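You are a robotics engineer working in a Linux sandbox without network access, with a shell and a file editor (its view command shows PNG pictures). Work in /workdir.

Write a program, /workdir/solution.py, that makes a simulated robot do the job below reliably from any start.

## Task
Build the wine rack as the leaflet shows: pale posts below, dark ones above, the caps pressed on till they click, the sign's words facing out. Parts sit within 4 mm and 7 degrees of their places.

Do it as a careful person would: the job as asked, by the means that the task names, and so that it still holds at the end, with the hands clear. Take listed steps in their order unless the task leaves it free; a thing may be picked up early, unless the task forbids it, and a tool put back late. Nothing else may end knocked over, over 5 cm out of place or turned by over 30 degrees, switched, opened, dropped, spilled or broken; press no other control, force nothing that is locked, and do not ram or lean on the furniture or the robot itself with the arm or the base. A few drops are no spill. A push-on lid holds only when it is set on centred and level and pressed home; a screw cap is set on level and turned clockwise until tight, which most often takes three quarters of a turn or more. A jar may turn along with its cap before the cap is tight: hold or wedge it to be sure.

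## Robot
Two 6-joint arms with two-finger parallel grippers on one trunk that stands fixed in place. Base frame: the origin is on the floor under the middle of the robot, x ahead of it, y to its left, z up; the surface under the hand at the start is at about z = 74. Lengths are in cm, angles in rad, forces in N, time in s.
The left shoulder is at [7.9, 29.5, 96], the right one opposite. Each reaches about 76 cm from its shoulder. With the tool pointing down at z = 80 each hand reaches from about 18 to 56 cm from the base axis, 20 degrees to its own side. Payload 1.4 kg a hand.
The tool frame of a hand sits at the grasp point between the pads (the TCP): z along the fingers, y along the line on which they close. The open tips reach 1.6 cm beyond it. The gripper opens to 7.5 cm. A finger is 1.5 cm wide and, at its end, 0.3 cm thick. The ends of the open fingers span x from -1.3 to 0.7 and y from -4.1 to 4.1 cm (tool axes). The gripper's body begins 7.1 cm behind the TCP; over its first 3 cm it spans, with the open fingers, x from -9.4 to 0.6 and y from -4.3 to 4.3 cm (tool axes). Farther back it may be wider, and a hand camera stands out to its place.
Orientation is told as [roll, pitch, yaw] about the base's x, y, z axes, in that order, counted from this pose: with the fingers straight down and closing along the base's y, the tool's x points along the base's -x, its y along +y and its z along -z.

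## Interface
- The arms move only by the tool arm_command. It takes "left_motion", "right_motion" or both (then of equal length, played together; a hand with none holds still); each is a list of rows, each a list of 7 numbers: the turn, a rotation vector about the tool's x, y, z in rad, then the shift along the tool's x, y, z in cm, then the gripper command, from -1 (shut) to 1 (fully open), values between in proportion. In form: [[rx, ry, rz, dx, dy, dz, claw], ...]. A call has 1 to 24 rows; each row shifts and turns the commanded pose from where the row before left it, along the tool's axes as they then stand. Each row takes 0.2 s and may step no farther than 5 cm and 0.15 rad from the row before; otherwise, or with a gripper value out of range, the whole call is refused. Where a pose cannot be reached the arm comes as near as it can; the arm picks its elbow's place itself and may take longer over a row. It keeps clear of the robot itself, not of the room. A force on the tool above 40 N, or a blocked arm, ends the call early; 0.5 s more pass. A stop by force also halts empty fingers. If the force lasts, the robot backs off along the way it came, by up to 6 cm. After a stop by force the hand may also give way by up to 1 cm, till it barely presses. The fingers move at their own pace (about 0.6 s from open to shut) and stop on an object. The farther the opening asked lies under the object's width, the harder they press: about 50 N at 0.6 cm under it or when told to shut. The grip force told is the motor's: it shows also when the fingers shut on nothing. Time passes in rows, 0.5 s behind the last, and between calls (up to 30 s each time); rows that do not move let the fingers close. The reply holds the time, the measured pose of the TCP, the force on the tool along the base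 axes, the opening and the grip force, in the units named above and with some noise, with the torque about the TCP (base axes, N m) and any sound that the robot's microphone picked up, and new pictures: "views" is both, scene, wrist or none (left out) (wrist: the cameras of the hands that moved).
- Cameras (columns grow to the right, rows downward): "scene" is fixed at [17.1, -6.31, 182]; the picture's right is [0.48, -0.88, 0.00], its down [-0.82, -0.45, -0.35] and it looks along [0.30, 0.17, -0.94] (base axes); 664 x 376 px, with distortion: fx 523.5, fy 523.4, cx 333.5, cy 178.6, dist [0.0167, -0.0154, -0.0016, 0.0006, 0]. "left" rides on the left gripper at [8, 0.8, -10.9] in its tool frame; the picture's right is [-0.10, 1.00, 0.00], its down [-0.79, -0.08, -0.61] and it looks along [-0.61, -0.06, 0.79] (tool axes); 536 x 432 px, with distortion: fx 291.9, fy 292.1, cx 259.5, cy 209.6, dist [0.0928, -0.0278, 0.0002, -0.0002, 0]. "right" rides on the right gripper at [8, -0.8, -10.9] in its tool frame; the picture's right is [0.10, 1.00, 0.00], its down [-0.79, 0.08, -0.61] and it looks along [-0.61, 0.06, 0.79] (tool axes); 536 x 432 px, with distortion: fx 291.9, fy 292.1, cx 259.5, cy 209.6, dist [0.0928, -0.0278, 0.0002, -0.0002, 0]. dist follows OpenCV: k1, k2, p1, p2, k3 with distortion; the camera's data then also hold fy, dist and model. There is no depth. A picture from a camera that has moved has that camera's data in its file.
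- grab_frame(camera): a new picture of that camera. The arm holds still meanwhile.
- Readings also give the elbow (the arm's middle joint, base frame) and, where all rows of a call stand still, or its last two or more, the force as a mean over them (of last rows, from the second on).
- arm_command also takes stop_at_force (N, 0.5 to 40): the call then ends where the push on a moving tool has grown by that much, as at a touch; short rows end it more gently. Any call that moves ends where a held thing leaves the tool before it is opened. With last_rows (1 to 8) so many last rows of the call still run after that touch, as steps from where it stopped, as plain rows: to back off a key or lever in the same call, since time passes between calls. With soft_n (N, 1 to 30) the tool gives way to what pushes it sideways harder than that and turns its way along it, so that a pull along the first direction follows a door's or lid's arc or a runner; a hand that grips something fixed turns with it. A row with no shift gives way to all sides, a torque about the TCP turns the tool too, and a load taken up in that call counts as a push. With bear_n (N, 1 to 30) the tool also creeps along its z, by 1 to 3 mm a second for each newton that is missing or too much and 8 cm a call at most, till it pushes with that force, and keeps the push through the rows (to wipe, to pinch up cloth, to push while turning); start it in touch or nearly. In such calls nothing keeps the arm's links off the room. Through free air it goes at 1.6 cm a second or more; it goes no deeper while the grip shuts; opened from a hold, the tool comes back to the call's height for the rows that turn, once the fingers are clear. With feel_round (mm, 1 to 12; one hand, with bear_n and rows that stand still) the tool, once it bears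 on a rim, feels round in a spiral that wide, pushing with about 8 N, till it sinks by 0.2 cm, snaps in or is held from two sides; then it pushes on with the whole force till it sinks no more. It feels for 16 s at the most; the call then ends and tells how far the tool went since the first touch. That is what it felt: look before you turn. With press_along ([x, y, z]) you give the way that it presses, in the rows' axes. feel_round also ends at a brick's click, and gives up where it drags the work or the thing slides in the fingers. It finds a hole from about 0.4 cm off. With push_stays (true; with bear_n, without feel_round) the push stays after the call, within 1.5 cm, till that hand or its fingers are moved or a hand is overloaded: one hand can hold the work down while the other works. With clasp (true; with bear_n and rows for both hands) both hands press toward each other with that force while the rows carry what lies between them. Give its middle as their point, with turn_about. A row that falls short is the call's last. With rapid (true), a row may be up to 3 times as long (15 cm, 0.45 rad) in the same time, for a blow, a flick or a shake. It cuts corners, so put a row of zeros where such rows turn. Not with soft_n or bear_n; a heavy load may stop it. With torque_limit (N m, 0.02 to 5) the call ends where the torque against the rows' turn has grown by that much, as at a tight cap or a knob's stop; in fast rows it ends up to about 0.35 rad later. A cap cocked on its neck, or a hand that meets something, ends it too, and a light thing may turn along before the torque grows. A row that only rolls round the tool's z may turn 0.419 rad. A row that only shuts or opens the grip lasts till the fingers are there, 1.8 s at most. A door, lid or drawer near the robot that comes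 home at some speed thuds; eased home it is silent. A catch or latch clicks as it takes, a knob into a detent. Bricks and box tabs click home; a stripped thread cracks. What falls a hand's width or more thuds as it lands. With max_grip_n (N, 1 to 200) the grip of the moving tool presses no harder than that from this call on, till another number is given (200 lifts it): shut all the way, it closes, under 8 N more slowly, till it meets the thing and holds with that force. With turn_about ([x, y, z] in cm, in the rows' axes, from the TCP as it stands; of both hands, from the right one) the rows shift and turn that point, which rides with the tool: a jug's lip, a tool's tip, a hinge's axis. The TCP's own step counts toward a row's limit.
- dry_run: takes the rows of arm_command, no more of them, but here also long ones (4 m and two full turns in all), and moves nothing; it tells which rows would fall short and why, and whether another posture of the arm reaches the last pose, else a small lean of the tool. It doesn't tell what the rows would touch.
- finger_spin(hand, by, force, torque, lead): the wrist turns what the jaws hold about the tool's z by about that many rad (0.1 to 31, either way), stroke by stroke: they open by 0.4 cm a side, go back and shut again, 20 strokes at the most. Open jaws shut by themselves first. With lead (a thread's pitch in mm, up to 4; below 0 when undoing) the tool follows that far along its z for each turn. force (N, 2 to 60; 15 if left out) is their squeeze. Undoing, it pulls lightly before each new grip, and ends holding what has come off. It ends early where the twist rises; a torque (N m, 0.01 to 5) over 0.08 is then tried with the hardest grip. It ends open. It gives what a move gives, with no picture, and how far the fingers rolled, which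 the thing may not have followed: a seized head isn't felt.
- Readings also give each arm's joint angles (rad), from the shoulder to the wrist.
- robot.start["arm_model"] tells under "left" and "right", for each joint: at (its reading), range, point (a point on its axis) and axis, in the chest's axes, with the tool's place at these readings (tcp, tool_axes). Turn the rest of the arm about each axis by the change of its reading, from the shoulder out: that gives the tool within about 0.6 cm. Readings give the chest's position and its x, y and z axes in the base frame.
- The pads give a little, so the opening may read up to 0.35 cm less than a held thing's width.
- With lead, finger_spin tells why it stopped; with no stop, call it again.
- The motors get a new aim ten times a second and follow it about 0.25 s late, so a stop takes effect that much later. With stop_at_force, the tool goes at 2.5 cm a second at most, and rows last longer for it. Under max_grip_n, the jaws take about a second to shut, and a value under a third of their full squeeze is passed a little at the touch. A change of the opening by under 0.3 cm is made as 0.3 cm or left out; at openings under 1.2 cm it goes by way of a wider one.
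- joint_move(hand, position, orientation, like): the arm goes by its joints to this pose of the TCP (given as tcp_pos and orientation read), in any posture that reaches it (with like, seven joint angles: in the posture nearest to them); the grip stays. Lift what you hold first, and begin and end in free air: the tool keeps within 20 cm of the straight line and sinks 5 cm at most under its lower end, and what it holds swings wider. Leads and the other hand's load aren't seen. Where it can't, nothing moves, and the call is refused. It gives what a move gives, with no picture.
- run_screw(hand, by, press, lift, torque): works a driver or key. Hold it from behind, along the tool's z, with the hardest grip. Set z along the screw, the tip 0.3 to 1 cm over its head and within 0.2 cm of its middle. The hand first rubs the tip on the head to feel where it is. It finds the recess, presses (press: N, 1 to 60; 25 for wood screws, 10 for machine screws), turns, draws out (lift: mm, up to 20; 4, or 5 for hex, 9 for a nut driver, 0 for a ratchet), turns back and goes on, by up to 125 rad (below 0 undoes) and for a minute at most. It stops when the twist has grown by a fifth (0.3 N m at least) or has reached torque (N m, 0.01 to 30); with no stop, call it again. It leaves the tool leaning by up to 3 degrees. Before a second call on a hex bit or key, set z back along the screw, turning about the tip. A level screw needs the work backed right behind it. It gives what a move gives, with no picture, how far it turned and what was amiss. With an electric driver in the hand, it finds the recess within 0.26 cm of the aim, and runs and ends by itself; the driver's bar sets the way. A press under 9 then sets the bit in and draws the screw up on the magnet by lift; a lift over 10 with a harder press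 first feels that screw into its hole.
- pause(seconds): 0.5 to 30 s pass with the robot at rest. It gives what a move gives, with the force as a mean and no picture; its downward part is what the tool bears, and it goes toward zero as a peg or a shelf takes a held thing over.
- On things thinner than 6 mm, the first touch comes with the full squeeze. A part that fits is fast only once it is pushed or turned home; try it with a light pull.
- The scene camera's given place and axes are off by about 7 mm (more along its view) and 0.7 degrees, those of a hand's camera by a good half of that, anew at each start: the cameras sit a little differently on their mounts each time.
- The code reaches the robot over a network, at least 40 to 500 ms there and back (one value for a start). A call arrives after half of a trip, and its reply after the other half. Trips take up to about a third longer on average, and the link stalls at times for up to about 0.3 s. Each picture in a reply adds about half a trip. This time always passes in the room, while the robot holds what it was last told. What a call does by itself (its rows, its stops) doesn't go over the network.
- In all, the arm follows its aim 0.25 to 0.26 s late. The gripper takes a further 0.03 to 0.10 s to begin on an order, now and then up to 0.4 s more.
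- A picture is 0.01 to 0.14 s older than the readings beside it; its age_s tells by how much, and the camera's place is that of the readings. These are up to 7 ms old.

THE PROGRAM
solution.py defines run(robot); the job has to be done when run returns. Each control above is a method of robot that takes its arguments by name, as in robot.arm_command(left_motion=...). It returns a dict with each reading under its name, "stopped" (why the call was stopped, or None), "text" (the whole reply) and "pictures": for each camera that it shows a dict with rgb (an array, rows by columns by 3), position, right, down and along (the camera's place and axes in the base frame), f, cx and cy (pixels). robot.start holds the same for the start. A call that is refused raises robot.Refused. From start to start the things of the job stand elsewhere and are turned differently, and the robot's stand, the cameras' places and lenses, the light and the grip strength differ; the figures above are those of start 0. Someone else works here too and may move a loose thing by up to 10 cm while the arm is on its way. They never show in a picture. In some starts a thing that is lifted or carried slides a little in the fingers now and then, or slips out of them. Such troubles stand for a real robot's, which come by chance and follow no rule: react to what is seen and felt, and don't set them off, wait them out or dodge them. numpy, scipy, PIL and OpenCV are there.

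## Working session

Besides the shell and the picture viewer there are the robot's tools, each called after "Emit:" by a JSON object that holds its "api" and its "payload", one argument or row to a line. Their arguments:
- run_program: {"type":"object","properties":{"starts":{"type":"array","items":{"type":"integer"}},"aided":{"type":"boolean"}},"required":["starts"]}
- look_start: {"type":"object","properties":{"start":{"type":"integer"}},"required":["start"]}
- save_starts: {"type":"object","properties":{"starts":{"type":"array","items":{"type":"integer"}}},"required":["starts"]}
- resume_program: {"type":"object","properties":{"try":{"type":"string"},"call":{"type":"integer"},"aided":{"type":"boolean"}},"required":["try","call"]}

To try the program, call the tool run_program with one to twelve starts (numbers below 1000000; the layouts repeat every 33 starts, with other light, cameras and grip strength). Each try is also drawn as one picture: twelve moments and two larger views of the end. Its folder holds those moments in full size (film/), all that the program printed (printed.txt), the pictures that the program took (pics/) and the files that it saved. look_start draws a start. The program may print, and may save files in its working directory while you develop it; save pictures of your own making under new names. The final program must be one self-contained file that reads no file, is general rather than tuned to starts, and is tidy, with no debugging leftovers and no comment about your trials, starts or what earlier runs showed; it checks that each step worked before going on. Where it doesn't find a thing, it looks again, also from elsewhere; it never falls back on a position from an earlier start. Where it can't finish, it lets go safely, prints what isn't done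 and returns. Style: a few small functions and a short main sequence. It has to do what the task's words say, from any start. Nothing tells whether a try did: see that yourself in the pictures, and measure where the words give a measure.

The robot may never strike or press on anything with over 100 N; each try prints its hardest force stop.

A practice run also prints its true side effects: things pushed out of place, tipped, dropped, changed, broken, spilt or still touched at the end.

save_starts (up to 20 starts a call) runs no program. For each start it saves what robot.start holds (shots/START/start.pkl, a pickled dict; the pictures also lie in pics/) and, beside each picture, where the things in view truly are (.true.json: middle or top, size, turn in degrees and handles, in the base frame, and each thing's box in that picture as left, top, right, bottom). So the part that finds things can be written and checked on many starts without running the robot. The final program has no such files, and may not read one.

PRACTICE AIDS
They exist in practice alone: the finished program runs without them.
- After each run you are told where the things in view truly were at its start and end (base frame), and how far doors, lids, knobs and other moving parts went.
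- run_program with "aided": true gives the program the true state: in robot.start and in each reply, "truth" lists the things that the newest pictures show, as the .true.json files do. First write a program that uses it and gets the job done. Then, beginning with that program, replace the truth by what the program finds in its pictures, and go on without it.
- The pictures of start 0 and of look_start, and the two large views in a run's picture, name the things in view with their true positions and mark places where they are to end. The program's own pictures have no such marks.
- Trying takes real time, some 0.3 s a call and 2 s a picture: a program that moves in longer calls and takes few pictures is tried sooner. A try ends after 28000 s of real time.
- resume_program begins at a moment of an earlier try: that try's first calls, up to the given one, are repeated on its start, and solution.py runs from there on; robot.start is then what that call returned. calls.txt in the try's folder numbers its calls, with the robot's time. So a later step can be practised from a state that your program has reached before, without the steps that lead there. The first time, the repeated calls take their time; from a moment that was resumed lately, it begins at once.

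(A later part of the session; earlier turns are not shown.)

```bash
cd /workdir && wc -l src/*.py
```

```text
   81 src/a_base.py
  112 src/b_parts.py
  161 src/c_arm.py
  193 src/d_vision.py
  119 src/e_scene.py
   58 src/f_find.py
  115 src/g_space.py
  108 src/h_rig.py
  122 src/i_survey.py
  116 src/j_plan.py
  197 src/k_skills.py
   29 src/z_main.py
 1411 total
```

```bash
cd /workdir && cat src/a_base.py src/b_parts.py src/c_arm.py
```

```text
import itertools

import cv2
import numpy as np
from scipy import ndimage
from scipy.sparse.csgraph import dijkstra
from scipy.spatial.transform import Rotation as Rot


class Trouble(Exception):
    """A step did not work out."""


# ---------------------------------------------------------------- rigid poses (4x4, cm)

DOWN = np.diag([-1.0, 1.0, -1.0, 1.0])


def pose(p=(0, 0, 0), turn=(0, 0, 0)):
    T = np.eye(4)
    T[:3, :3] = cv2.Rodrigues(np.array(turn, float))[0]
    T[:3, 3] = p
    return T


def shift(x=0.0, y=0.0, z=0.0):
    return pose((x, y, z))


def flat(x, y, z, yaw=0.0):
    return pose((x, y, z), (0, 0, yaw))


def pointing(p, yaw, lean):
    """The tool at p, its fingers down and swung forward by lean toward yaw."""
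    return flat(*p, yaw) @ pose(turn=(0, -lean, 0)) @ DOWN


def inv(T):
    return np.linalg.inv(T)


def apply(T, points):
    return np.asarray(points, float) @ np.swapaxes(T[..., :3, :3], -1, -2) + (
        T[..., None, :3, 3] if T.ndim > 2 else T[:3, 3])


def rotation_vector(R):
    v = (R[..., [2, 0, 1], [1, 2, 0]] - R[..., [1, 2, 0], [2, 0, 1]]) / 2
    return unit(v) * np.arctan2(norm(v), (np.einsum("...ii", R) - 1) / 2)[..., None]


def twist(T):
    """The shift and the rotation vector of a pose, or of several."""
    return np.concatenate([T[..., :3, 3], rotation_vector(T[..., :3, :3])], -1)


def skew(v):
    return np.array([[0, -v[2], v[1]], [v[2], 0, -v[0]], [-v[1], v[0], 0]])


def adjoint(T):
    """Turns a small motion in a frame's own axes into one in the base frame."""
    R = T[:3, :3]
    return np.block([[R, skew(T[:3, 3]) @ R], [np.zeros((3, 3)), R]])


def heading(T):
    return np.arctan2(T[1, 0], T[0, 0])


def wrap(angle):
    return (angle + np.pi) % (2 * np.pi) - np.pi


def norm(v):
    return np.linalg.norm(v, axis=-1)


def unit(v):
    return v / np.maximum(norm(v), 1e-9)[..., None]
# ---------------------------------------------------------------- the kit

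TABLE = 74.0
WOOD, DARK, BRASS, BLUE, BLACK, GREY, OTHER = range(7)
BOARD, RAIL, POST, CAP, MAT = 1.6, 2.8, 7.2, 2.3, 0.8  # heights
DOWEL = 4.4  # a dowel's free length
ROWS, SPAN, SLOT = (-4.8, 7.2), 14.0, -8.6  # the dowels and the sign's slot on the base
BACKDROP = 200  # flat things are drawn behind all that stands on them
LANDS = (-4.2, 4.2)  # where a rail has its full height between the scallops


def slab(x0, x1, y0, y1, z0, z1, nx=1, ny=1):
    xs, ys = np.linspace(x0, x1, nx + 1), np.linspace(y0, y1, ny + 1)
    return [np.array(list(itertools.product(xs[i:i + 2], ys[j:j + 2], (z0, z1))))
            for i in range(nx) for j in range(ny)]


def lathe(profile, x=0.0, y=0.0):
    a = np.arange(20) * np.pi / 10
    return [np.vstack([np.c_[x + r * np.cos(a), y + r * np.sin(a), 0 * a + z] for r, z in profile])]


def painted(pieces, paint, behind=0.0):
    """Convex pieces with their colour, and how much farther back than they lie they are drawn."""
    return [(points, paint, behind) for points in pieces]


def dowel(x, y, z):
    top = z + DOWEL
    return painted(lathe([(0.4, z), (0.4, z + RAIL)], x, y)
                   + lathe([(0.4, z + RAIL), (0.4, top - 0.3), (0.25, top)], x, y), WOOD)


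def base_pieces():
    pieces = painted(slab(-16, 16, -9.85, 9.85, 0, BOARD, 6, 4), DARK, BACKDROP)
    for x, y in itertools.product((-SPAN, SPAN), ROWS):
        pieces += dowel(x, y, BOARD)
    for s in (-1, 1):
        pieces += painted(slab(-3.95, 3.95, SLOT + 0.36 * s, SLOT + 0.65 * s, BOARD, BOARD + 1, 3)
                          + slab(3.65 * s, 3.95 * s, SLOT - 0.36, SLOT + 0.36, BOARD, BOARD + 1), BRASS)
    return pieces + painted(slab(-3.65, 3.65, SLOT - 0.36, SLOT + 0.36, BOARD + 1, BOARD + 1, 3), DARK, -1.5)


def rail_pieces():
    u, radius = np.linspace(-2.97, 2.97, 7), 3.98
    xs = np.r_[-15.6, -12.4, u - 8.4, u, u + 8.4, 12.4, 15.6]
    hs = np.r_[RAIL, RAIL, np.tile(RAIL - 1.33 + radius - np.sqrt(radius ** 2 - u ** 2), 3), RAIL, RAIL]
    body = [np.array([(xs[k], y, z) for k in (i, i + 1) for y in (-1.1, 1.1) for z in (0, hs[k])])
            for i in range(len(xs) - 1)]
    return painted(body, WOOD) + painted(lathe([(0.46, RAIL)], -SPAN) + lathe([(0.46, RAIL)], SPAN), DARK, -0.3)


def post_pieces(paint):
    body = sum((lathe([(1.1, POST * i / 3), (1.1, POST * (i + 1) / 3)]) for i in range(3)), [])
    return painted(body, paint) + dowel(0, 0, POST)


class Shape:
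    def __init__(self, pieces):
        points, paints, behind = zip(*pieces)
        self.points, self.paints, self.behind = np.vstack(points), np.array(paints), np.array(behind)
        self.ends = np.cumsum([0] + [len(p) for p in points])
        self.middles = np.array([p.mean(0) for p in points])
        self.level = np.array([np.ptp(p[:, 2]) == 0 for p in points])


SHAPES = {kind: Shape(pieces) for kind, pieces in {
    "base": base_pieces(),
    "rail": rail_pieces(),
    "pale post": post_pieces(WOOD),
    "dark post": post_pieces(DARK),
    "cap": painted(lathe([(1.1, 0)] + [(1.1 * np.cos(a), 1.75 + 0.55 * np.sin(a)) for a in (0, 0.5, 1, 1.5)]), BRASS),
    "sign": painted(slab(-3.5, 3.5, -0.3, 0.3, 0, 1.05, 3) + slab(-3.5, 3.5, -0.3, 0.3, 1.05, 4.2, 3), BLACK),
    "stand": painted(slab(-4.5, 4.5, -2.05, 2.05, 0, 0.4, 2), WOOD, BACKDROP)
    + painted(slab(-3.75, 3.75, -0.9, -0.5, 0.4, 1.45, 3) + slab(-3.75, 3.75, 0.5, 0.9, 0.4, 1.45, 3), WOOD),
    "mat": painted(slab(-10.4, 10.4, -9, 9, 0, MAT, 4, 3), BLUE, BACKDROP),
}.items()}


class Frame:
    """A pose that is being estimated, given in the frame of its parent (none: the robot's base)."""

    def __init__(self, T, parent=None):
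        self.T, self.parent = T, parent

    def world(self):
        return self.T if self.parent is None else self.parent.world() @ self.T

    def slopes(self):
        return adjoint(self.world())

    def state(self):
        return self.T

    def restore(self, T, step):
        self.T = T @ pose(step[:3], step[3:])


class Part(Frame):
    def __init__(self, kind, T):
        super().__init__(T)
        self.kind, self.shape = kind, SHAPES[kind]
        self.under = []  # the parts that are set on it

    def covered(self):
        """Which of its pieces lie inside or right under the parts that are set on it."""
        hidden = np.zeros(len(self.shape.paints), bool)
        for other in self.under:
            x, y, z = apply(inv(other.world()) @ self.world(), self.shape.middles).T
            low, high = other.shape.points.min(0), other.shape.points.max(0)
            hidden |= (low[0] < x) & (x < high[0]) & (np.abs(y) < 0.5) & (-0.2 < z) & (z < min(high[2], RAIL) - 0.2)
        return hidden
# ---------------------------------------------------------------- the arms

JOINTS = [0, 1, 3, 4, 5, 6]
# What is unknown of an arm: joint offsets, their drift with posture, sag under gravity, its stand.
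OFFSET, DRIFT, SAG, STAND = (slice(6 * i, 6 * i + 6) for i in range(4))
ARM_DOUBT = np.r_[[0.04] * 6, np.radians([0.12, 0.12, 0.12, 0.15, 0.15, 0.15]),
                  0, 0.02, 0.02, 0.02, 0.02, 0, [0.7] * 3, [0.02] * 3]
STIFFNESS = np.array([80, 80, 80, 11, 11, 10]) * 100.0  # N cm for each rad that a joint trails its command
FRICTION = np.radians([0.3, 0.9, 0.65, 0.45, 0.55, 0.55])  # how far a joint trails before it moves
FINGERTIP = np.array([0.64, 0, 1.6])
FINGER = np.array([(1.6, -0.7, 0.3), (-5.2, -8.2, 2.35), (-7.2, -9.4, 2.7)])  # z, the back edge's x, thickness


def gripper_pieces(gap):
    finger = np.array([(x, y + gap / 2, z) for z, back, thick in FINGER for x in (back, 0.65) for y in (0, thick)])
    return [finger, finger * [1, -1, 1]] + slab(-9.4, 0.6, -4.3, 4.3, -10.1, -6.3)


def finger_spheres():
    """Spheres (x, y, z, radius) that fill a shut finger."""
    for z in (1.15, 0.2, -1.0, -2.4, -4.0, -5.8):
        back, thick = (np.interp(-z, -FINGER[:, 0], FINGER[:, i]) for i in (1, 2))
        radius = max(0.45, thick / 2 + 0.1)
        for x in np.linspace(back + radius, 0.65 - radius, int((0.65 - back) / (1.7 * radius)) + 1):
            yield x, thick / 2, z, radius


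FINGER_SPHERES = np.array(list(finger_spheres()))
HAND_SPHERES = np.array([(x, y, -8.6, 2.0) for x in (-7.6, -4.4, -1.2) for y in (-2.6, 0, 2.6)]
                        + [(-4.4, 0, -12.5, 3.6), (1, 0, -13, 1), (3.5, 0, -13, 1), (6, 0, -13, 1), (9.1, 0, -12.3, 2.6)])


class Arm:
    """One arm: where its motors say it is, and where it truly is by the estimated errors."""

    def __init__(self, side, start):
        model = start["arm_model"][side]
        self.side, self.parent = side, None
        self.chest = shift(*start["chest position"])
        self.axes = unit(np.array(model["axis"], float)[JOINTS])
        self.pivots = apply(self.chest, np.array(model["point"])[JOINTS])
        self.rest, self.range = np.array(model["at"])[JOINTS], np.array(model["range"])[JOINTS]
        self.tool = self.chest @ pose(model["tcp"], Rot.from_matrix(np.array(model["tool_axes"]).T).as_rotvec())
        self.screws = np.zeros((6, 4, 4))
        for screw, axis, pivot in zip(self.screws, self.axes, self.pivots):
            screw[:3] = np.c_[skew(axis), np.cross(pivot, axis)]
        self.errors = np.zeros(len(ARM_DOUBT))
        self.read(start)
        self.aim, self.opening, self.load = self.q, self.gap, None
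        self.bias, self.band = np.zeros(6), FRICTION.copy()
        self.grip, self.camera = Frame(np.eye(4), self), Camera(self, start["pictures"][side])

    def read(self, reply):
        T = shift(*reply[self.side + "_tcp_pos"])
        T[:3, :3] = Rot.from_euler("xyz", reply[self.side + "_orientation"]).as_matrix()
        self.reading = T @ DOWN
        self.q = self.solve(self.reading, np.array(reply[self.side + "_joint angles"])[JOINTS], true=False)[0]
        self.gap = reply[self.side + "_finger_gap"]
        self.force = np.array(reply[self.side + "_wrist_force"])

    def chain(self, q):
        """The tool's pose, the joints' places and their axes for these joint angles."""
        a = (q - self.rest)[..., None, None]
        links = np.eye(4) + np.sin(a) * self.screws + (1 - np.cos(a)) * (self.screws @ self.screws)
        for i in range(1, 6):
            links[..., i, :, :] = links[..., i - 1, :, :] @ links[..., i, :, :]
        R = links[..., :3, :3]
        places = (R @ self.pivots[..., None])[..., 0] + links[..., :3, 3]
        return links[..., 5, :, :] @ self.tool, places, (R @ self.axes[..., None])[..., 0]

    def weights(self, q):
        """How much of the arm's weight bears on each joint, about 1 at most."""
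        T, places, axes = self.chain(q)
        levers = (T[..., None, :3, 3] + 2 * places[..., 5:, :]) / 3 - places
        return (levers[..., 0] * axes[..., 1] - levers[..., 1] * axes[..., 0]) / [1, 35, 30, 12, 12, 1]

    def true_chain(self, q):
        e = self.errors
        T, places, axes = self.chain(q + e[OFFSET] + e[DRIFT] + e[SAG] * self.weights(q))
        stand = self.chest @ pose(*np.split(e[STAND], 2)) @ inv(self.chest)
        return stand @ T, apply(stand, places), axes @ stand[:3, :3].T

    def world(self):
        return self.true_chain(self.q)[0]

    def spheres(self, q, gap=None, limbs_only=False):
        """Middles and radii of spheres that fill the arm and the hand."""
        T, places, _ = self.true_chain(q)
        fingers = FINGER_SPHERES + [0, (self.gap if gap is None else gap) / 2, 0, 0]
        hand = HAND_SPHERES[-5:] if limbs_only else np.vstack([fingers, fingers * [1, -1, 1, 1], HAND_SPHERES])
        limbs = [places[..., i, :] * (1 - t) + places[..., i + 1, :] * t for i in (1, 2) for t in np.arange(6) / 6]
        limbs = np.stack(limbs[2:] + [places[..., i, :] for i in (3, 4, 5)], -2)
        return np.concatenate([apply(T, hand[:, :3]), limbs], -2), np.r_[hand[:, 3], [4.5] * 11, 4, 4]

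    def coarse(self, q):
        """Fewer spheres, for the arm as an obstacle."""
        return [(point, max(radius, 1.2)) for i, (point, radius) in enumerate(zip(*self.spheres(q))) if radius > 1.9 or i % 3 == 0]

    def strain(self, q):
        """Grows as joints near their limits or the elbow straightens; infinite beyond."""
        room = np.minimum(q - self.range[:, 0] - [0.2, 0.6, 0.2, 0, 0.25, 0], self.range[:, 1] - q - [0.2, 0, 0.5, 0, 0.25, 0])
        return np.where(room.min(-1) > 0.05, np.exp(-room / 0.12).sum(-1), np.inf)

    def yielding(self, q, force):
        """By how much the commands must lead the joints for the tool to push with this force."""
        T, places, axes = self.true_chain(q)
        return np.cross(axes, T[..., None, :3, 3] - places) @ force / STIFFNESS

    def slopes(self):
        """How the tool moves with each of the errors."""
        _, places, axes = self.true_chain(self.q)
        joints = np.c_[np.cross(places, axes), axes].T
        return np.c_[joints, joints, joints * self.weights(self.q), adjoint(self.chest)]

    def state(self):
        return self.errors

    def restore(self, errors, step):
        self.errors = errors + step

    def solve(self, T, q=None, true=True):
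        """Joint angles that bring the tool to a pose (or to each of several), and whether they do."""
        if q is None:
            q = self.guess(T)
        q = np.broadcast_to(q, T.shape[:-2] + (6,))
        slack = 0.03 if true else -0.1
        for _ in range(30):
            now, places, axes = self.true_chain(q) if true else self.chain(q)
            turn = rotation_vector(T[..., :3, :3] @ np.swapaxes(now[..., :3, :3], -1, -2))
            miss = np.concatenate([T[..., :3, 3] - now[..., :3, 3], 20 * turn], -1)
            if norm(miss).max() < 2e-3:
                break
            J = np.concatenate([np.cross(axes, now[..., None, :3, 3] - places), 20 * axes], -1)
            step = np.linalg.solve(J @ np.swapaxes(J, -1, -2) + 0.5 * np.eye(6), J @ miss[..., None])[..., 0]
            step /= np.maximum(1, np.abs(step).max(-1, keepdims=True) / 0.4)
            q = np.clip(q + step, self.range[:, 0] + slack, self.range[:, 1] - slack)
        return q, norm(miss) < 0.02

    def guess(self, T):
        """The upright posture, swung toward a pose and rolled as it is."""
        def angles(T):
            out = T[..., :3, 3] - 15 * T[..., :3, 2] - self.pivots[0]
            swing = np.arctan2(out[..., 1], out[..., 0])
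            return swing, wrap(np.arctan2(-T[..., 0, 1], T[..., 1, 1]) - swing)
        (swing, roll), (swing0, roll0) = angles(T), angles(self.tool)
        q = np.broadcast_to(self.rest, T.shape[:-2] + (6,)).copy()
        q[..., 0] += (swing - swing0) * self.axes[0, 2]
        q[..., 5] += (roll - roll0) * np.sign(self.axes[5, 2])
        return np.clip(q, *self.range.T)

    def rows(self, path):
        """arm_command rows that lead through these joint angles, and the angles at each row's end."""
        stops = [self.aim]
        for q in path:
            poses = self.chain(np.linspace(stops[-1], q, 9))[0]
            steps = twist(inv(poses[:-1]) @ poses[1:])
            count = 8 * max(norm(steps[:, :3]).max() / 4.5, norm(steps[:, 3:]).max() / 0.14)
            stops += list(np.linspace(stops[-1], q, int(count) + 2)[1:])
        poses = self.chain(np.array(stops))[0]
        steps = twist(inv(poses[:-1]) @ poses[1:])
        return [[*map(float, s[3:]), *map(float, s[:3]), self.opening / 3.75 - 1] for s in steps], stops[1:]
```

```bash
cd /workdir && cat src/d_vision.py src/e_scene.py
```

```text
# ---------------------------------------------------------------- pictures

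# A colour is log(red/green), log(blue/green) and log(green), against the table's. For each surface:
# its paint, mean and spread, and how the first number goes with the third and the second with the first.
COLOURS = [(WOOD, (0.24, -0.38, -0.45), (0.04, 0.055, 0.35), (-0.08, -2.2)),
           (WOOD, (0.16, -0.28, -0.30), (0.03, 0.045, 0.30), (-0.10, -1.8)),
           (DARK, (0.31, -0.24, -1.10), (0.07, 0.045, 0.30), (-0.16, -1.2)),
           (DARK, (0.40, -0.31, -1.60), (0.10, 0.100, 0.40), (-0.20, -0.8)),
           (DARK, (0.58, -0.80, -2.20), (0.17, 0.350, 0.40), (-0.30, -0.2)),
           (BRASS, (0.28, -1.20, -0.60), (0.05, 0.250, 0.35), (-0.07, -5.0)),
           (BRASS, (0.42, -1.20, -1.20), (0.08, 0.300, 0.50), (-0.35, -0.2)),
           (BLUE, (-0.18, 0.19, -1.12), (0.04, 0.040, 0.30), (-0.05, -0.5)),
           (BLACK, (0.00, 0.00, -1.30), (0.04, 0.060, 0.35), (-0.05, -1.2)),
           (GREY, (0.00, 0.00, 0.00), (0.02, 0.025, 0.27), (-0.06, -1.3)),
           (OTHER, (0.09, -0.10, -0.10), (0.03, 0.045, 0.28), (-0.07, -1.2)),
           (OTHER, (0.06, -0.13, -0.10), (0.02, 0.025, 0.25), (-0.05, -1.0)),
           (OTHER, (-0.19, -0.05, -0.15), (0.03, 0.040, 0.30), (0.10, 1.5))]
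LOW, STEP, BINS = np.array([-0.4, -2.2, -3.0]), np.array([0.015, 0.025, 0.15]), np.array([94, 104, 27])


def colour_table():
    """The chance of each paint for every colour."""
    cells = LOW + STEP * np.indices(BINS).reshape(3, -1).T
    table = np.zeros((7, len(cells)), np.float32)
    for paint, mean, spread, slopes in COLOURS:
        off = cells - mean
        off[:, :2] -= off[:, [2, 0]] * slopes
        table[paint] += (1 + ((off / spread) ** 2).sum(1) / 4) ** -3.5 / np.prod(spread)
    return table / table.sum(0)


PAINTS = colour_table()


def log_colours(rgb):
    r, g, b = cv2.split(cv2.log(cv2.GaussianBlur(rgb.astype(np.float32), (0, 0), 0.8) + 2))
    return cv2.merge([r - g, b - g, g])


class Camera(Frame):
    """A hand's camera: its mount on the tool, its lens and its colour cast."""

    def __init__(self, arm, picture):
        axes = np.c_[picture["right"], picture["down"], picture["along"]]
        super().__init__(inv(arm.reading) @ pose(picture["position"], Rot.from_matrix(axes).as_rotvec()), arm)
        self.size = picture["rgb"].shape[1::-1]
        self.focus, self.centre = np.array([picture["f"], picture["fy"]]), np.array([picture["cx"], picture["cy"]])
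        K = np.vstack([np.c_[np.diag(self.focus), self.centre], [0, 0, 1]])
        self.lens = cv2.initUndistortRectifyMap(K, np.array(picture["dist"]), None, K, self.size, cv2.CV_32FC1)
        inside = cv2.remap(np.ones(self.size[::-1], np.uint8), *self.lens, cv2.INTER_NEAREST)
        self.outside = cv2.erode(inside, np.ones((5, 5)), borderValue=0) == 0
        self.white = None

    def balance(self, pictures):
        """Takes the table's colour as white: what is bright and has the hue of the grey gripper."""
        samples = []
        for picture in pictures:
            colours = log_colours(picture["rgb"])
            grey = colours[-60:-10, 180:350].mean((0, 1))
            colours = colours[:200:3, ::3].reshape(-1, 3)
            samples.append(colours[(norm(colours[:, :2] - grey[:2]) < 0.15) & (colours[:, 2] > grey[2] + 0.6)])
        self.white = np.median(np.vstack(samples), 0)

    def fingertip(self, pictures):
        """The pixel of the shut fingers' tip: the top of what stays dark in all pictures."""
        green = [cv2.GaussianBlur(cv2.remap(p["rgb"][..., 1], *self.lens, cv2.INTER_LINEAR), (0, 0), 0.7)
                 for p in pictures]
        dark = cv2.connectedComponents((np.max(green, 0) < 0.7 * np.exp(self.white[2])).astype(np.uint8))[1]
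        fingers = dark[:, 200:320] == dark[380, 260]
        top = fingers.any(1).argmax()
        return np.array([200 + np.flatnonzero(fingers[top + 2]).mean(), top - 0.5])

    def project(self, T, points):
        """Pixels and depths of points, for the camera standing at T."""
        local = apply(inv(T), points)
        return local[..., :2] / np.maximum(local[..., 2:], 0.1) * self.focus + self.centre, local[..., 2]


def sample(image, pixels):
    pixels = np.clip(pixels, -1e4, 1e4).astype(np.float32)
    return cv2.remap(image, pixels, None, cv2.INTER_LINEAR, borderMode=cv2.BORDER_REPLICATE)


class View:
    """One picture without its distortion, with the chance of each paint and what the arms hide."""

    def __init__(self, owner, reply, other):
        camera, picture = owner.camera, reply["pictures"][owner.side]
        self.camera, self.reply, self.T = camera, reply, camera.world()
        self.rgb = cv2.remap(picture["rgb"].astype(np.float32), *camera.lens, cv2.INTER_CUBIC,
                             borderMode=cv2.BORDER_REPLICATE).clip(0, 255)
        cell = np.clip((log_colours(self.rgb) - camera.white - LOW) / STEP + 0.5, 0, BINS - 1).astype(int)
        self.paint = PAINTS.take(cell @ [BINS[1] * BINS[2], BINS[2], 1], 1)
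        self.blind = camera.outside.astype(np.uint8)
        for arm in (owner, other):
            for piece in gripper_pieces(arm.gap):
                pixels, depth = camera.project(self.T, apply(arm.world(), piece))
                if depth.min() > 1:
                    cv2.fillConvexPoly(self.blind, cv2.convexHull(pixels.astype(np.int32)), 1)
        for point, radius in zip(*other.spheres(other.q, limbs_only=True)):
            pixel, depth = camera.project(self.T, point)
            if depth > radius + 1:
                cv2.circle(self.blind, pixel.astype(int).tolist(), int(1.2 * radius * camera.focus[0] / depth), 1, -1)
        self.blind = self.taken = cv2.dilate(self.blind, np.ones((7, 7)))

    def outline(self, parts):
        """Points on the parts' outlines that should show as a change of colour."""
        T, size, pieces = self.camera.world(), np.array(self.camera.size), []
        for n, part in enumerate(parts):
            shape, W = part.shape, part.world()
            pixels, depth = self.camera.project(T, apply(W, shape.points))
            low, high = (f.reduceat(np.c_[pixels, depth], shape.ends[:-1]) for f in (np.minimum, np.maximum))
            away = apply(W, shape.middles) - T[:3, 3]
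            shown = (low[:, 2] > 2) & (high[:, :2] > 0).all(1) & (low[:, :2] < size).all(1) & ~part.covered()
            shown &= ~shape.level | (unit(away)[:, 2] < -0.3)
            for i in np.flatnonzero(shown):
                span = slice(shape.ends[i], shape.ends[i + 1])
                hull = cv2.convexHull(pixels[span].astype(np.float32), returnPoints=False)[:, 0]
                pieces.append((norm(away[i] * [1, 1, 1.3]) + shape.behind[i], n, shape.paints[i],
                               np.c_[pixels[span], shape.points[span]][np.r_[hull, hull[0]]]))
        if not pieces:
            return None
        distances, owners, paints, rings = zip(*sorted(pieces, key=lambda piece: -piece[0]))
        drawn = np.full(size[::-1], -1, np.int32)
        for i, ring in enumerate(rings):
            cv2.fillConvexPoly(drawn, np.round(ring[:-1, :2] * 16).astype(np.int32), i, 8, 4)
        self.taken = self.blind | (drawn >= np.sum(np.array(distances) > BACKDROP))
        first, along = np.vstack([r[:-1] for r in rings]), np.vstack([np.diff(r, axis=0) for r in rings])
        length = np.clip(norm(along[:, :2]), 1e-6, 400)
        reached = np.cumsum(length)
        marks = np.arange(1, reached[-1], 4.0)
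        edge = np.searchsorted(reached, marks)
        points = first[edge, 2:] + along[edge, 2:] * (1 - (reached[edge] - marks) / length[edge])[:, None]
        normals = unit(along[edge, :2])[:, ::-1] * [1, -1]
        piece = np.repeat(np.arange(len(rings)), [len(r) - 1 for r in rings])[edge]
        owner, paints = np.array(owners)[piece], np.array(paints + (GREY,))
        worlds = np.array([part.world() for part in parts])
        pixels = self.camera.project(T, apply(worlds[owner], points[:, None])[:, 0])[0]

        def at(image, offset):
            x, y = np.clip(np.round(pixels + offset * normals), 0, size - 1).astype(int).T
            return image[y, x]
        paint, beyond = paints[piece], paints[at(drawn, 2)]
        keep = (at(drawn, -1.5) == piece) & (at(drawn, 2) < piece) & (at(self.blind, 0) == 0)
        keep &= (beyond != paint) & (paints[at(drawn, 3.5)] != paint)
        return Edges(self, parts, owner[keep], points[keep], normals[keep], paint[keep], beyond[keep])


class Edges:
    """Outline points of one view, and where along its normal each one is seen."""

    def __init__(self, view, parts, owner, points, normals, paint, beyond):
        self.view, self.parts, self.owner, self.points = view, parts, owner, points
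        self.normals, self.paint, self.beyond = normals, paint, beyond
        self.seen, self.good, self.reach = None, None, None

    def place(self):
        """The points' pixels, and how far these move along the normals with a motion of the part."""
        camera = self.view.camera
        T, worlds = camera.world(), np.array([part.world() for part in self.parts])
        X = apply(worlds[self.owner], self.points[:, None])[:, 0]
        pixels, depth = camera.project(T, X)
        push = np.c_[self.normals * camera.focus, -(self.normals * (pixels - camera.centre)).sum(1)]
        push = push / depth[:, None] @ T[:3, :3].T
        return pixels, np.c_[push, np.cross(X, push)]

    def search(self, reach):
        """Finds the step from each point's paint to another, within so many pixels."""
        view, pixels, rows = self.view, self.place()[0], np.arange(len(reach))

        def line(offsets):
            return pixels[:, None] + self.normals[:, None] * offsets[..., None]
        offsets = np.arange(-int(reach.max()) - 3, int(reach.max()) + 4.0)
        chance = np.zeros((len(rows), len(offsets)))
        for paint in np.unique(self.paint):
            chance[self.paint == paint] = sample(view.paint[paint], line(offsets)[self.paint == paint])
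        hidden = sample(view.blind, line(offsets))
        mean = ndimage.uniform_filter1d(chance, 3)
        step, offsets = (mean[:, 1:-5] - mean[:, 5:-1]) * (hidden[:, 3:-3] == 0), offsets[3:-3]
        share = np.abs(offsets) / reach[:, None]
        best = (step * np.exp(-0.5 * share ** 2) * (share <= 1)).argmax(1)
        fine = np.arange(-3, 3.1, 0.5)
        across = line(offsets[best, None] + fine)
        colours = sum(sample(view.rgb, across + self.normals[:, None, ::-1] * [s, -s]) for s in (-1, 0, 1)) / 3
        change = colours[:, -2:].mean(1) - colours[:, :2].mean(1)
        slope = np.einsum("nkc,nc->nk", colours[:, 2:] - colours[:, :-2], unit(change)).clip(0)
        slope = (slope - 0.4 * slope.max(1, keepdims=True)).clip(0) + 1e-6
        self.seen = line((offsets[best] + slope @ fine[1:-1] / slope.sum(1))[:, None])[:, 0]
        self.good, self.reach = (step[rows, best] > 0.3) & (share[rows, best] <= 1) & (norm(change) > 12), reach

    def misses(self):
        pixels, slopes = self.place()
        return ((pixels - self.seen) * self.normals).sum(1), slopes
# ---------------------------------------------------------------- the estimate of arms, cameras and parts

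RESTING = np.array([1, 1, 0.03, 0.002, 0.002, 0.05])  # doubt about a part on the table, for 1 cm
MODEL_DOUBT = np.diag([0.015] * 3 + [0.001] * 3) ** 2  # what one picture cannot tell of a part


class Scene:
    """A Kalman filter over the arms' errors, the cameras' mounts and the poses of all parts."""

    def __init__(self):
        self.slots, self.cov, self.parts = {}, np.zeros((0, 0)), []

    def doubt(self, node, spread):
        """Forgets how well a thing is known, and takes this spread instead."""
        if node not in self.slots:
            self.slots[node] = slice(len(self.cov), len(self.cov) + len(spread))
            self.cov = np.pad(self.cov, (0, len(spread)))
        own = self.slots[node]
        self.cov[own], self.cov[:, own] = 0, 0
        self.loosen(node, spread)

    def loosen(self, node, spread):
        own = self.slots[node]
        self.cov[own, own] += np.diag(np.square(spread))

    def drift(self, arm, before):
        """An arm has moved: the part of its error that depends on the posture fades."""
        kept = np.exp(-norm(arm.q - before) / 0.8 - 0.03)
        fade = np.ones(len(self.cov))
        fade[self.slots[arm]][DRIFT] = kept
        self.cov *= np.outer(fade, fade)
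        arm.errors[DRIFT] *= kept
        fresh = np.zeros(len(ARM_DOUBT))
        fresh[DRIFT] = ARM_DOUBT[DRIFT] * np.sqrt(1 - kept ** 2)
        self.loosen(arm, fresh)

    def slopes(self, node):
        """How a thing moves with each number of the estimate."""
        J = np.zeros((6, len(self.cov)))
        while node is not None:
            J[:, self.slots[node]] = node.slopes()
            node = node.parent
        return J

    def links(self, edges):
        """For each part in a view: its points, and how it moves against the camera."""
        camera = self.slopes(edges.view.camera)
        return [(edges.parts[n], edges.owner == n, self.slopes(edges.parts[n]) - camera)
                for n in np.unique(edges.owner)]

    def spread(self, edges):
        """By how many pixels each outline point may be off."""
        slopes, variance = edges.place()[1], np.zeros(len(edges.owner))
        for _, own, J in self.links(edges):
            variance[own] = ((slopes[own] @ (J @ self.cov @ J.T)) * slopes[own]).sum(1)
        return np.sqrt(variance)

    def equations(self, matches, tolerance, ignore):
        H, b = np.zeros_like(self.cov), np.zeros(len(self.cov))
        for edges in matches:
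            miss, slopes = edges.misses()
            scale = np.maximum(0.6, edges.reach * tolerance)
            weight = edges.good / (1 + (miss / scale) ** 2) ** 2 / (1.5 * scale) ** 2
            for part, own, J in self.links(edges):
                if part not in ignore:
                    weighted, frame = slopes[own].T * weight[own], part.slopes()
                    A = weighted @ slopes[own]
                    damp = J.T @ inv(np.eye(6) + A @ frame @ MODEL_DOUBT @ frame.T)
                    H, b = H + damp @ A @ J, b + damp @ weighted @ miss[own]
        return H, b

    def snapshot(self):
        return {node: node.state() for node in self.slots}, self.cov.copy()

    def restore(self, snapshot, step=None):
        states, self.cov = snapshot[0], snapshot[1].copy()
        for node, own in self.slots.items():
            node.restore(states[node], np.zeros(own.stop - own.start) if step is None else step[own])

    def measure(self, J, miss, spread):
        """Takes in a measurement that the estimate misses by so much."""
        gain = self.cov @ J.T @ inv(J @ self.cov @ J.T + np.diag(np.square(spread)))
        self.restore(self.snapshot(), -gain @ miss)
        self.cov -= gain @ J @ self.cov

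    def measure_mount(self, camera, pixel):
        """Sets a camera's mount by the pixel at which it sees the shut fingers' tip."""
        def tip(step):
            return camera.project(camera.T @ pose(step[:3], step[3:]), FINGERTIP)[0]
        J = np.zeros((2, len(self.cov)))
        J[:, self.slots[camera]] = np.transpose([(tip(e * 1e-3) - tip(-e * 1e-3)) / 2e-3 for e in np.eye(6)])
        if norm(tip(np.zeros(6)) - pixel) < 30:
            self.measure(J, tip(np.zeros(6)) - pixel, [1.0, 1.2])

    def fit(self, views, ignore=()):
        """Moves the estimate till the outlines lie on the pictures' edges.

        Gives for each part how many outline points should show, and how many of them do."""
        before, step, gain, tally = self.snapshot(), np.zeros(len(self.cov)), np.eye(len(self.cov)), {}
        for shrink in 0.45 ** np.arange(5):
            matches = [view.outline(self.parts) for view in views]
            matches = [edges for edges in matches if edges is not None and len(edges.owner)]
            for edges in matches:
                edges.search(np.maximum(3, shrink * np.minimum(3 * self.spread(edges) + 2, 60)))
            for tolerance in (0.7, 0.35, 0.2):
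                H, b = self.equations(matches, tolerance, ignore)
                gain = inv(np.eye(len(H)) + self.cov @ H)
                step = gain @ self.cov @ (H @ step - b)
                self.restore(before, step)
            if all(edges.reach.max() <= 4 for edges in matches):
                break
        self.cov = gain @ self.cov
        self.cov = (self.cov + self.cov.T) / 2
        for edges in matches:
            edges.view.T, edges.view.edges = edges.view.camera.world(), edges
            hit = edges.good & (np.abs(edges.misses()[0]) < 1.5)
            for part, own, _ in self.links(edges):
                tally[part] = tally.get(part, 0) + np.array([own.sum(), hit[own].sum()])
        return tally
```

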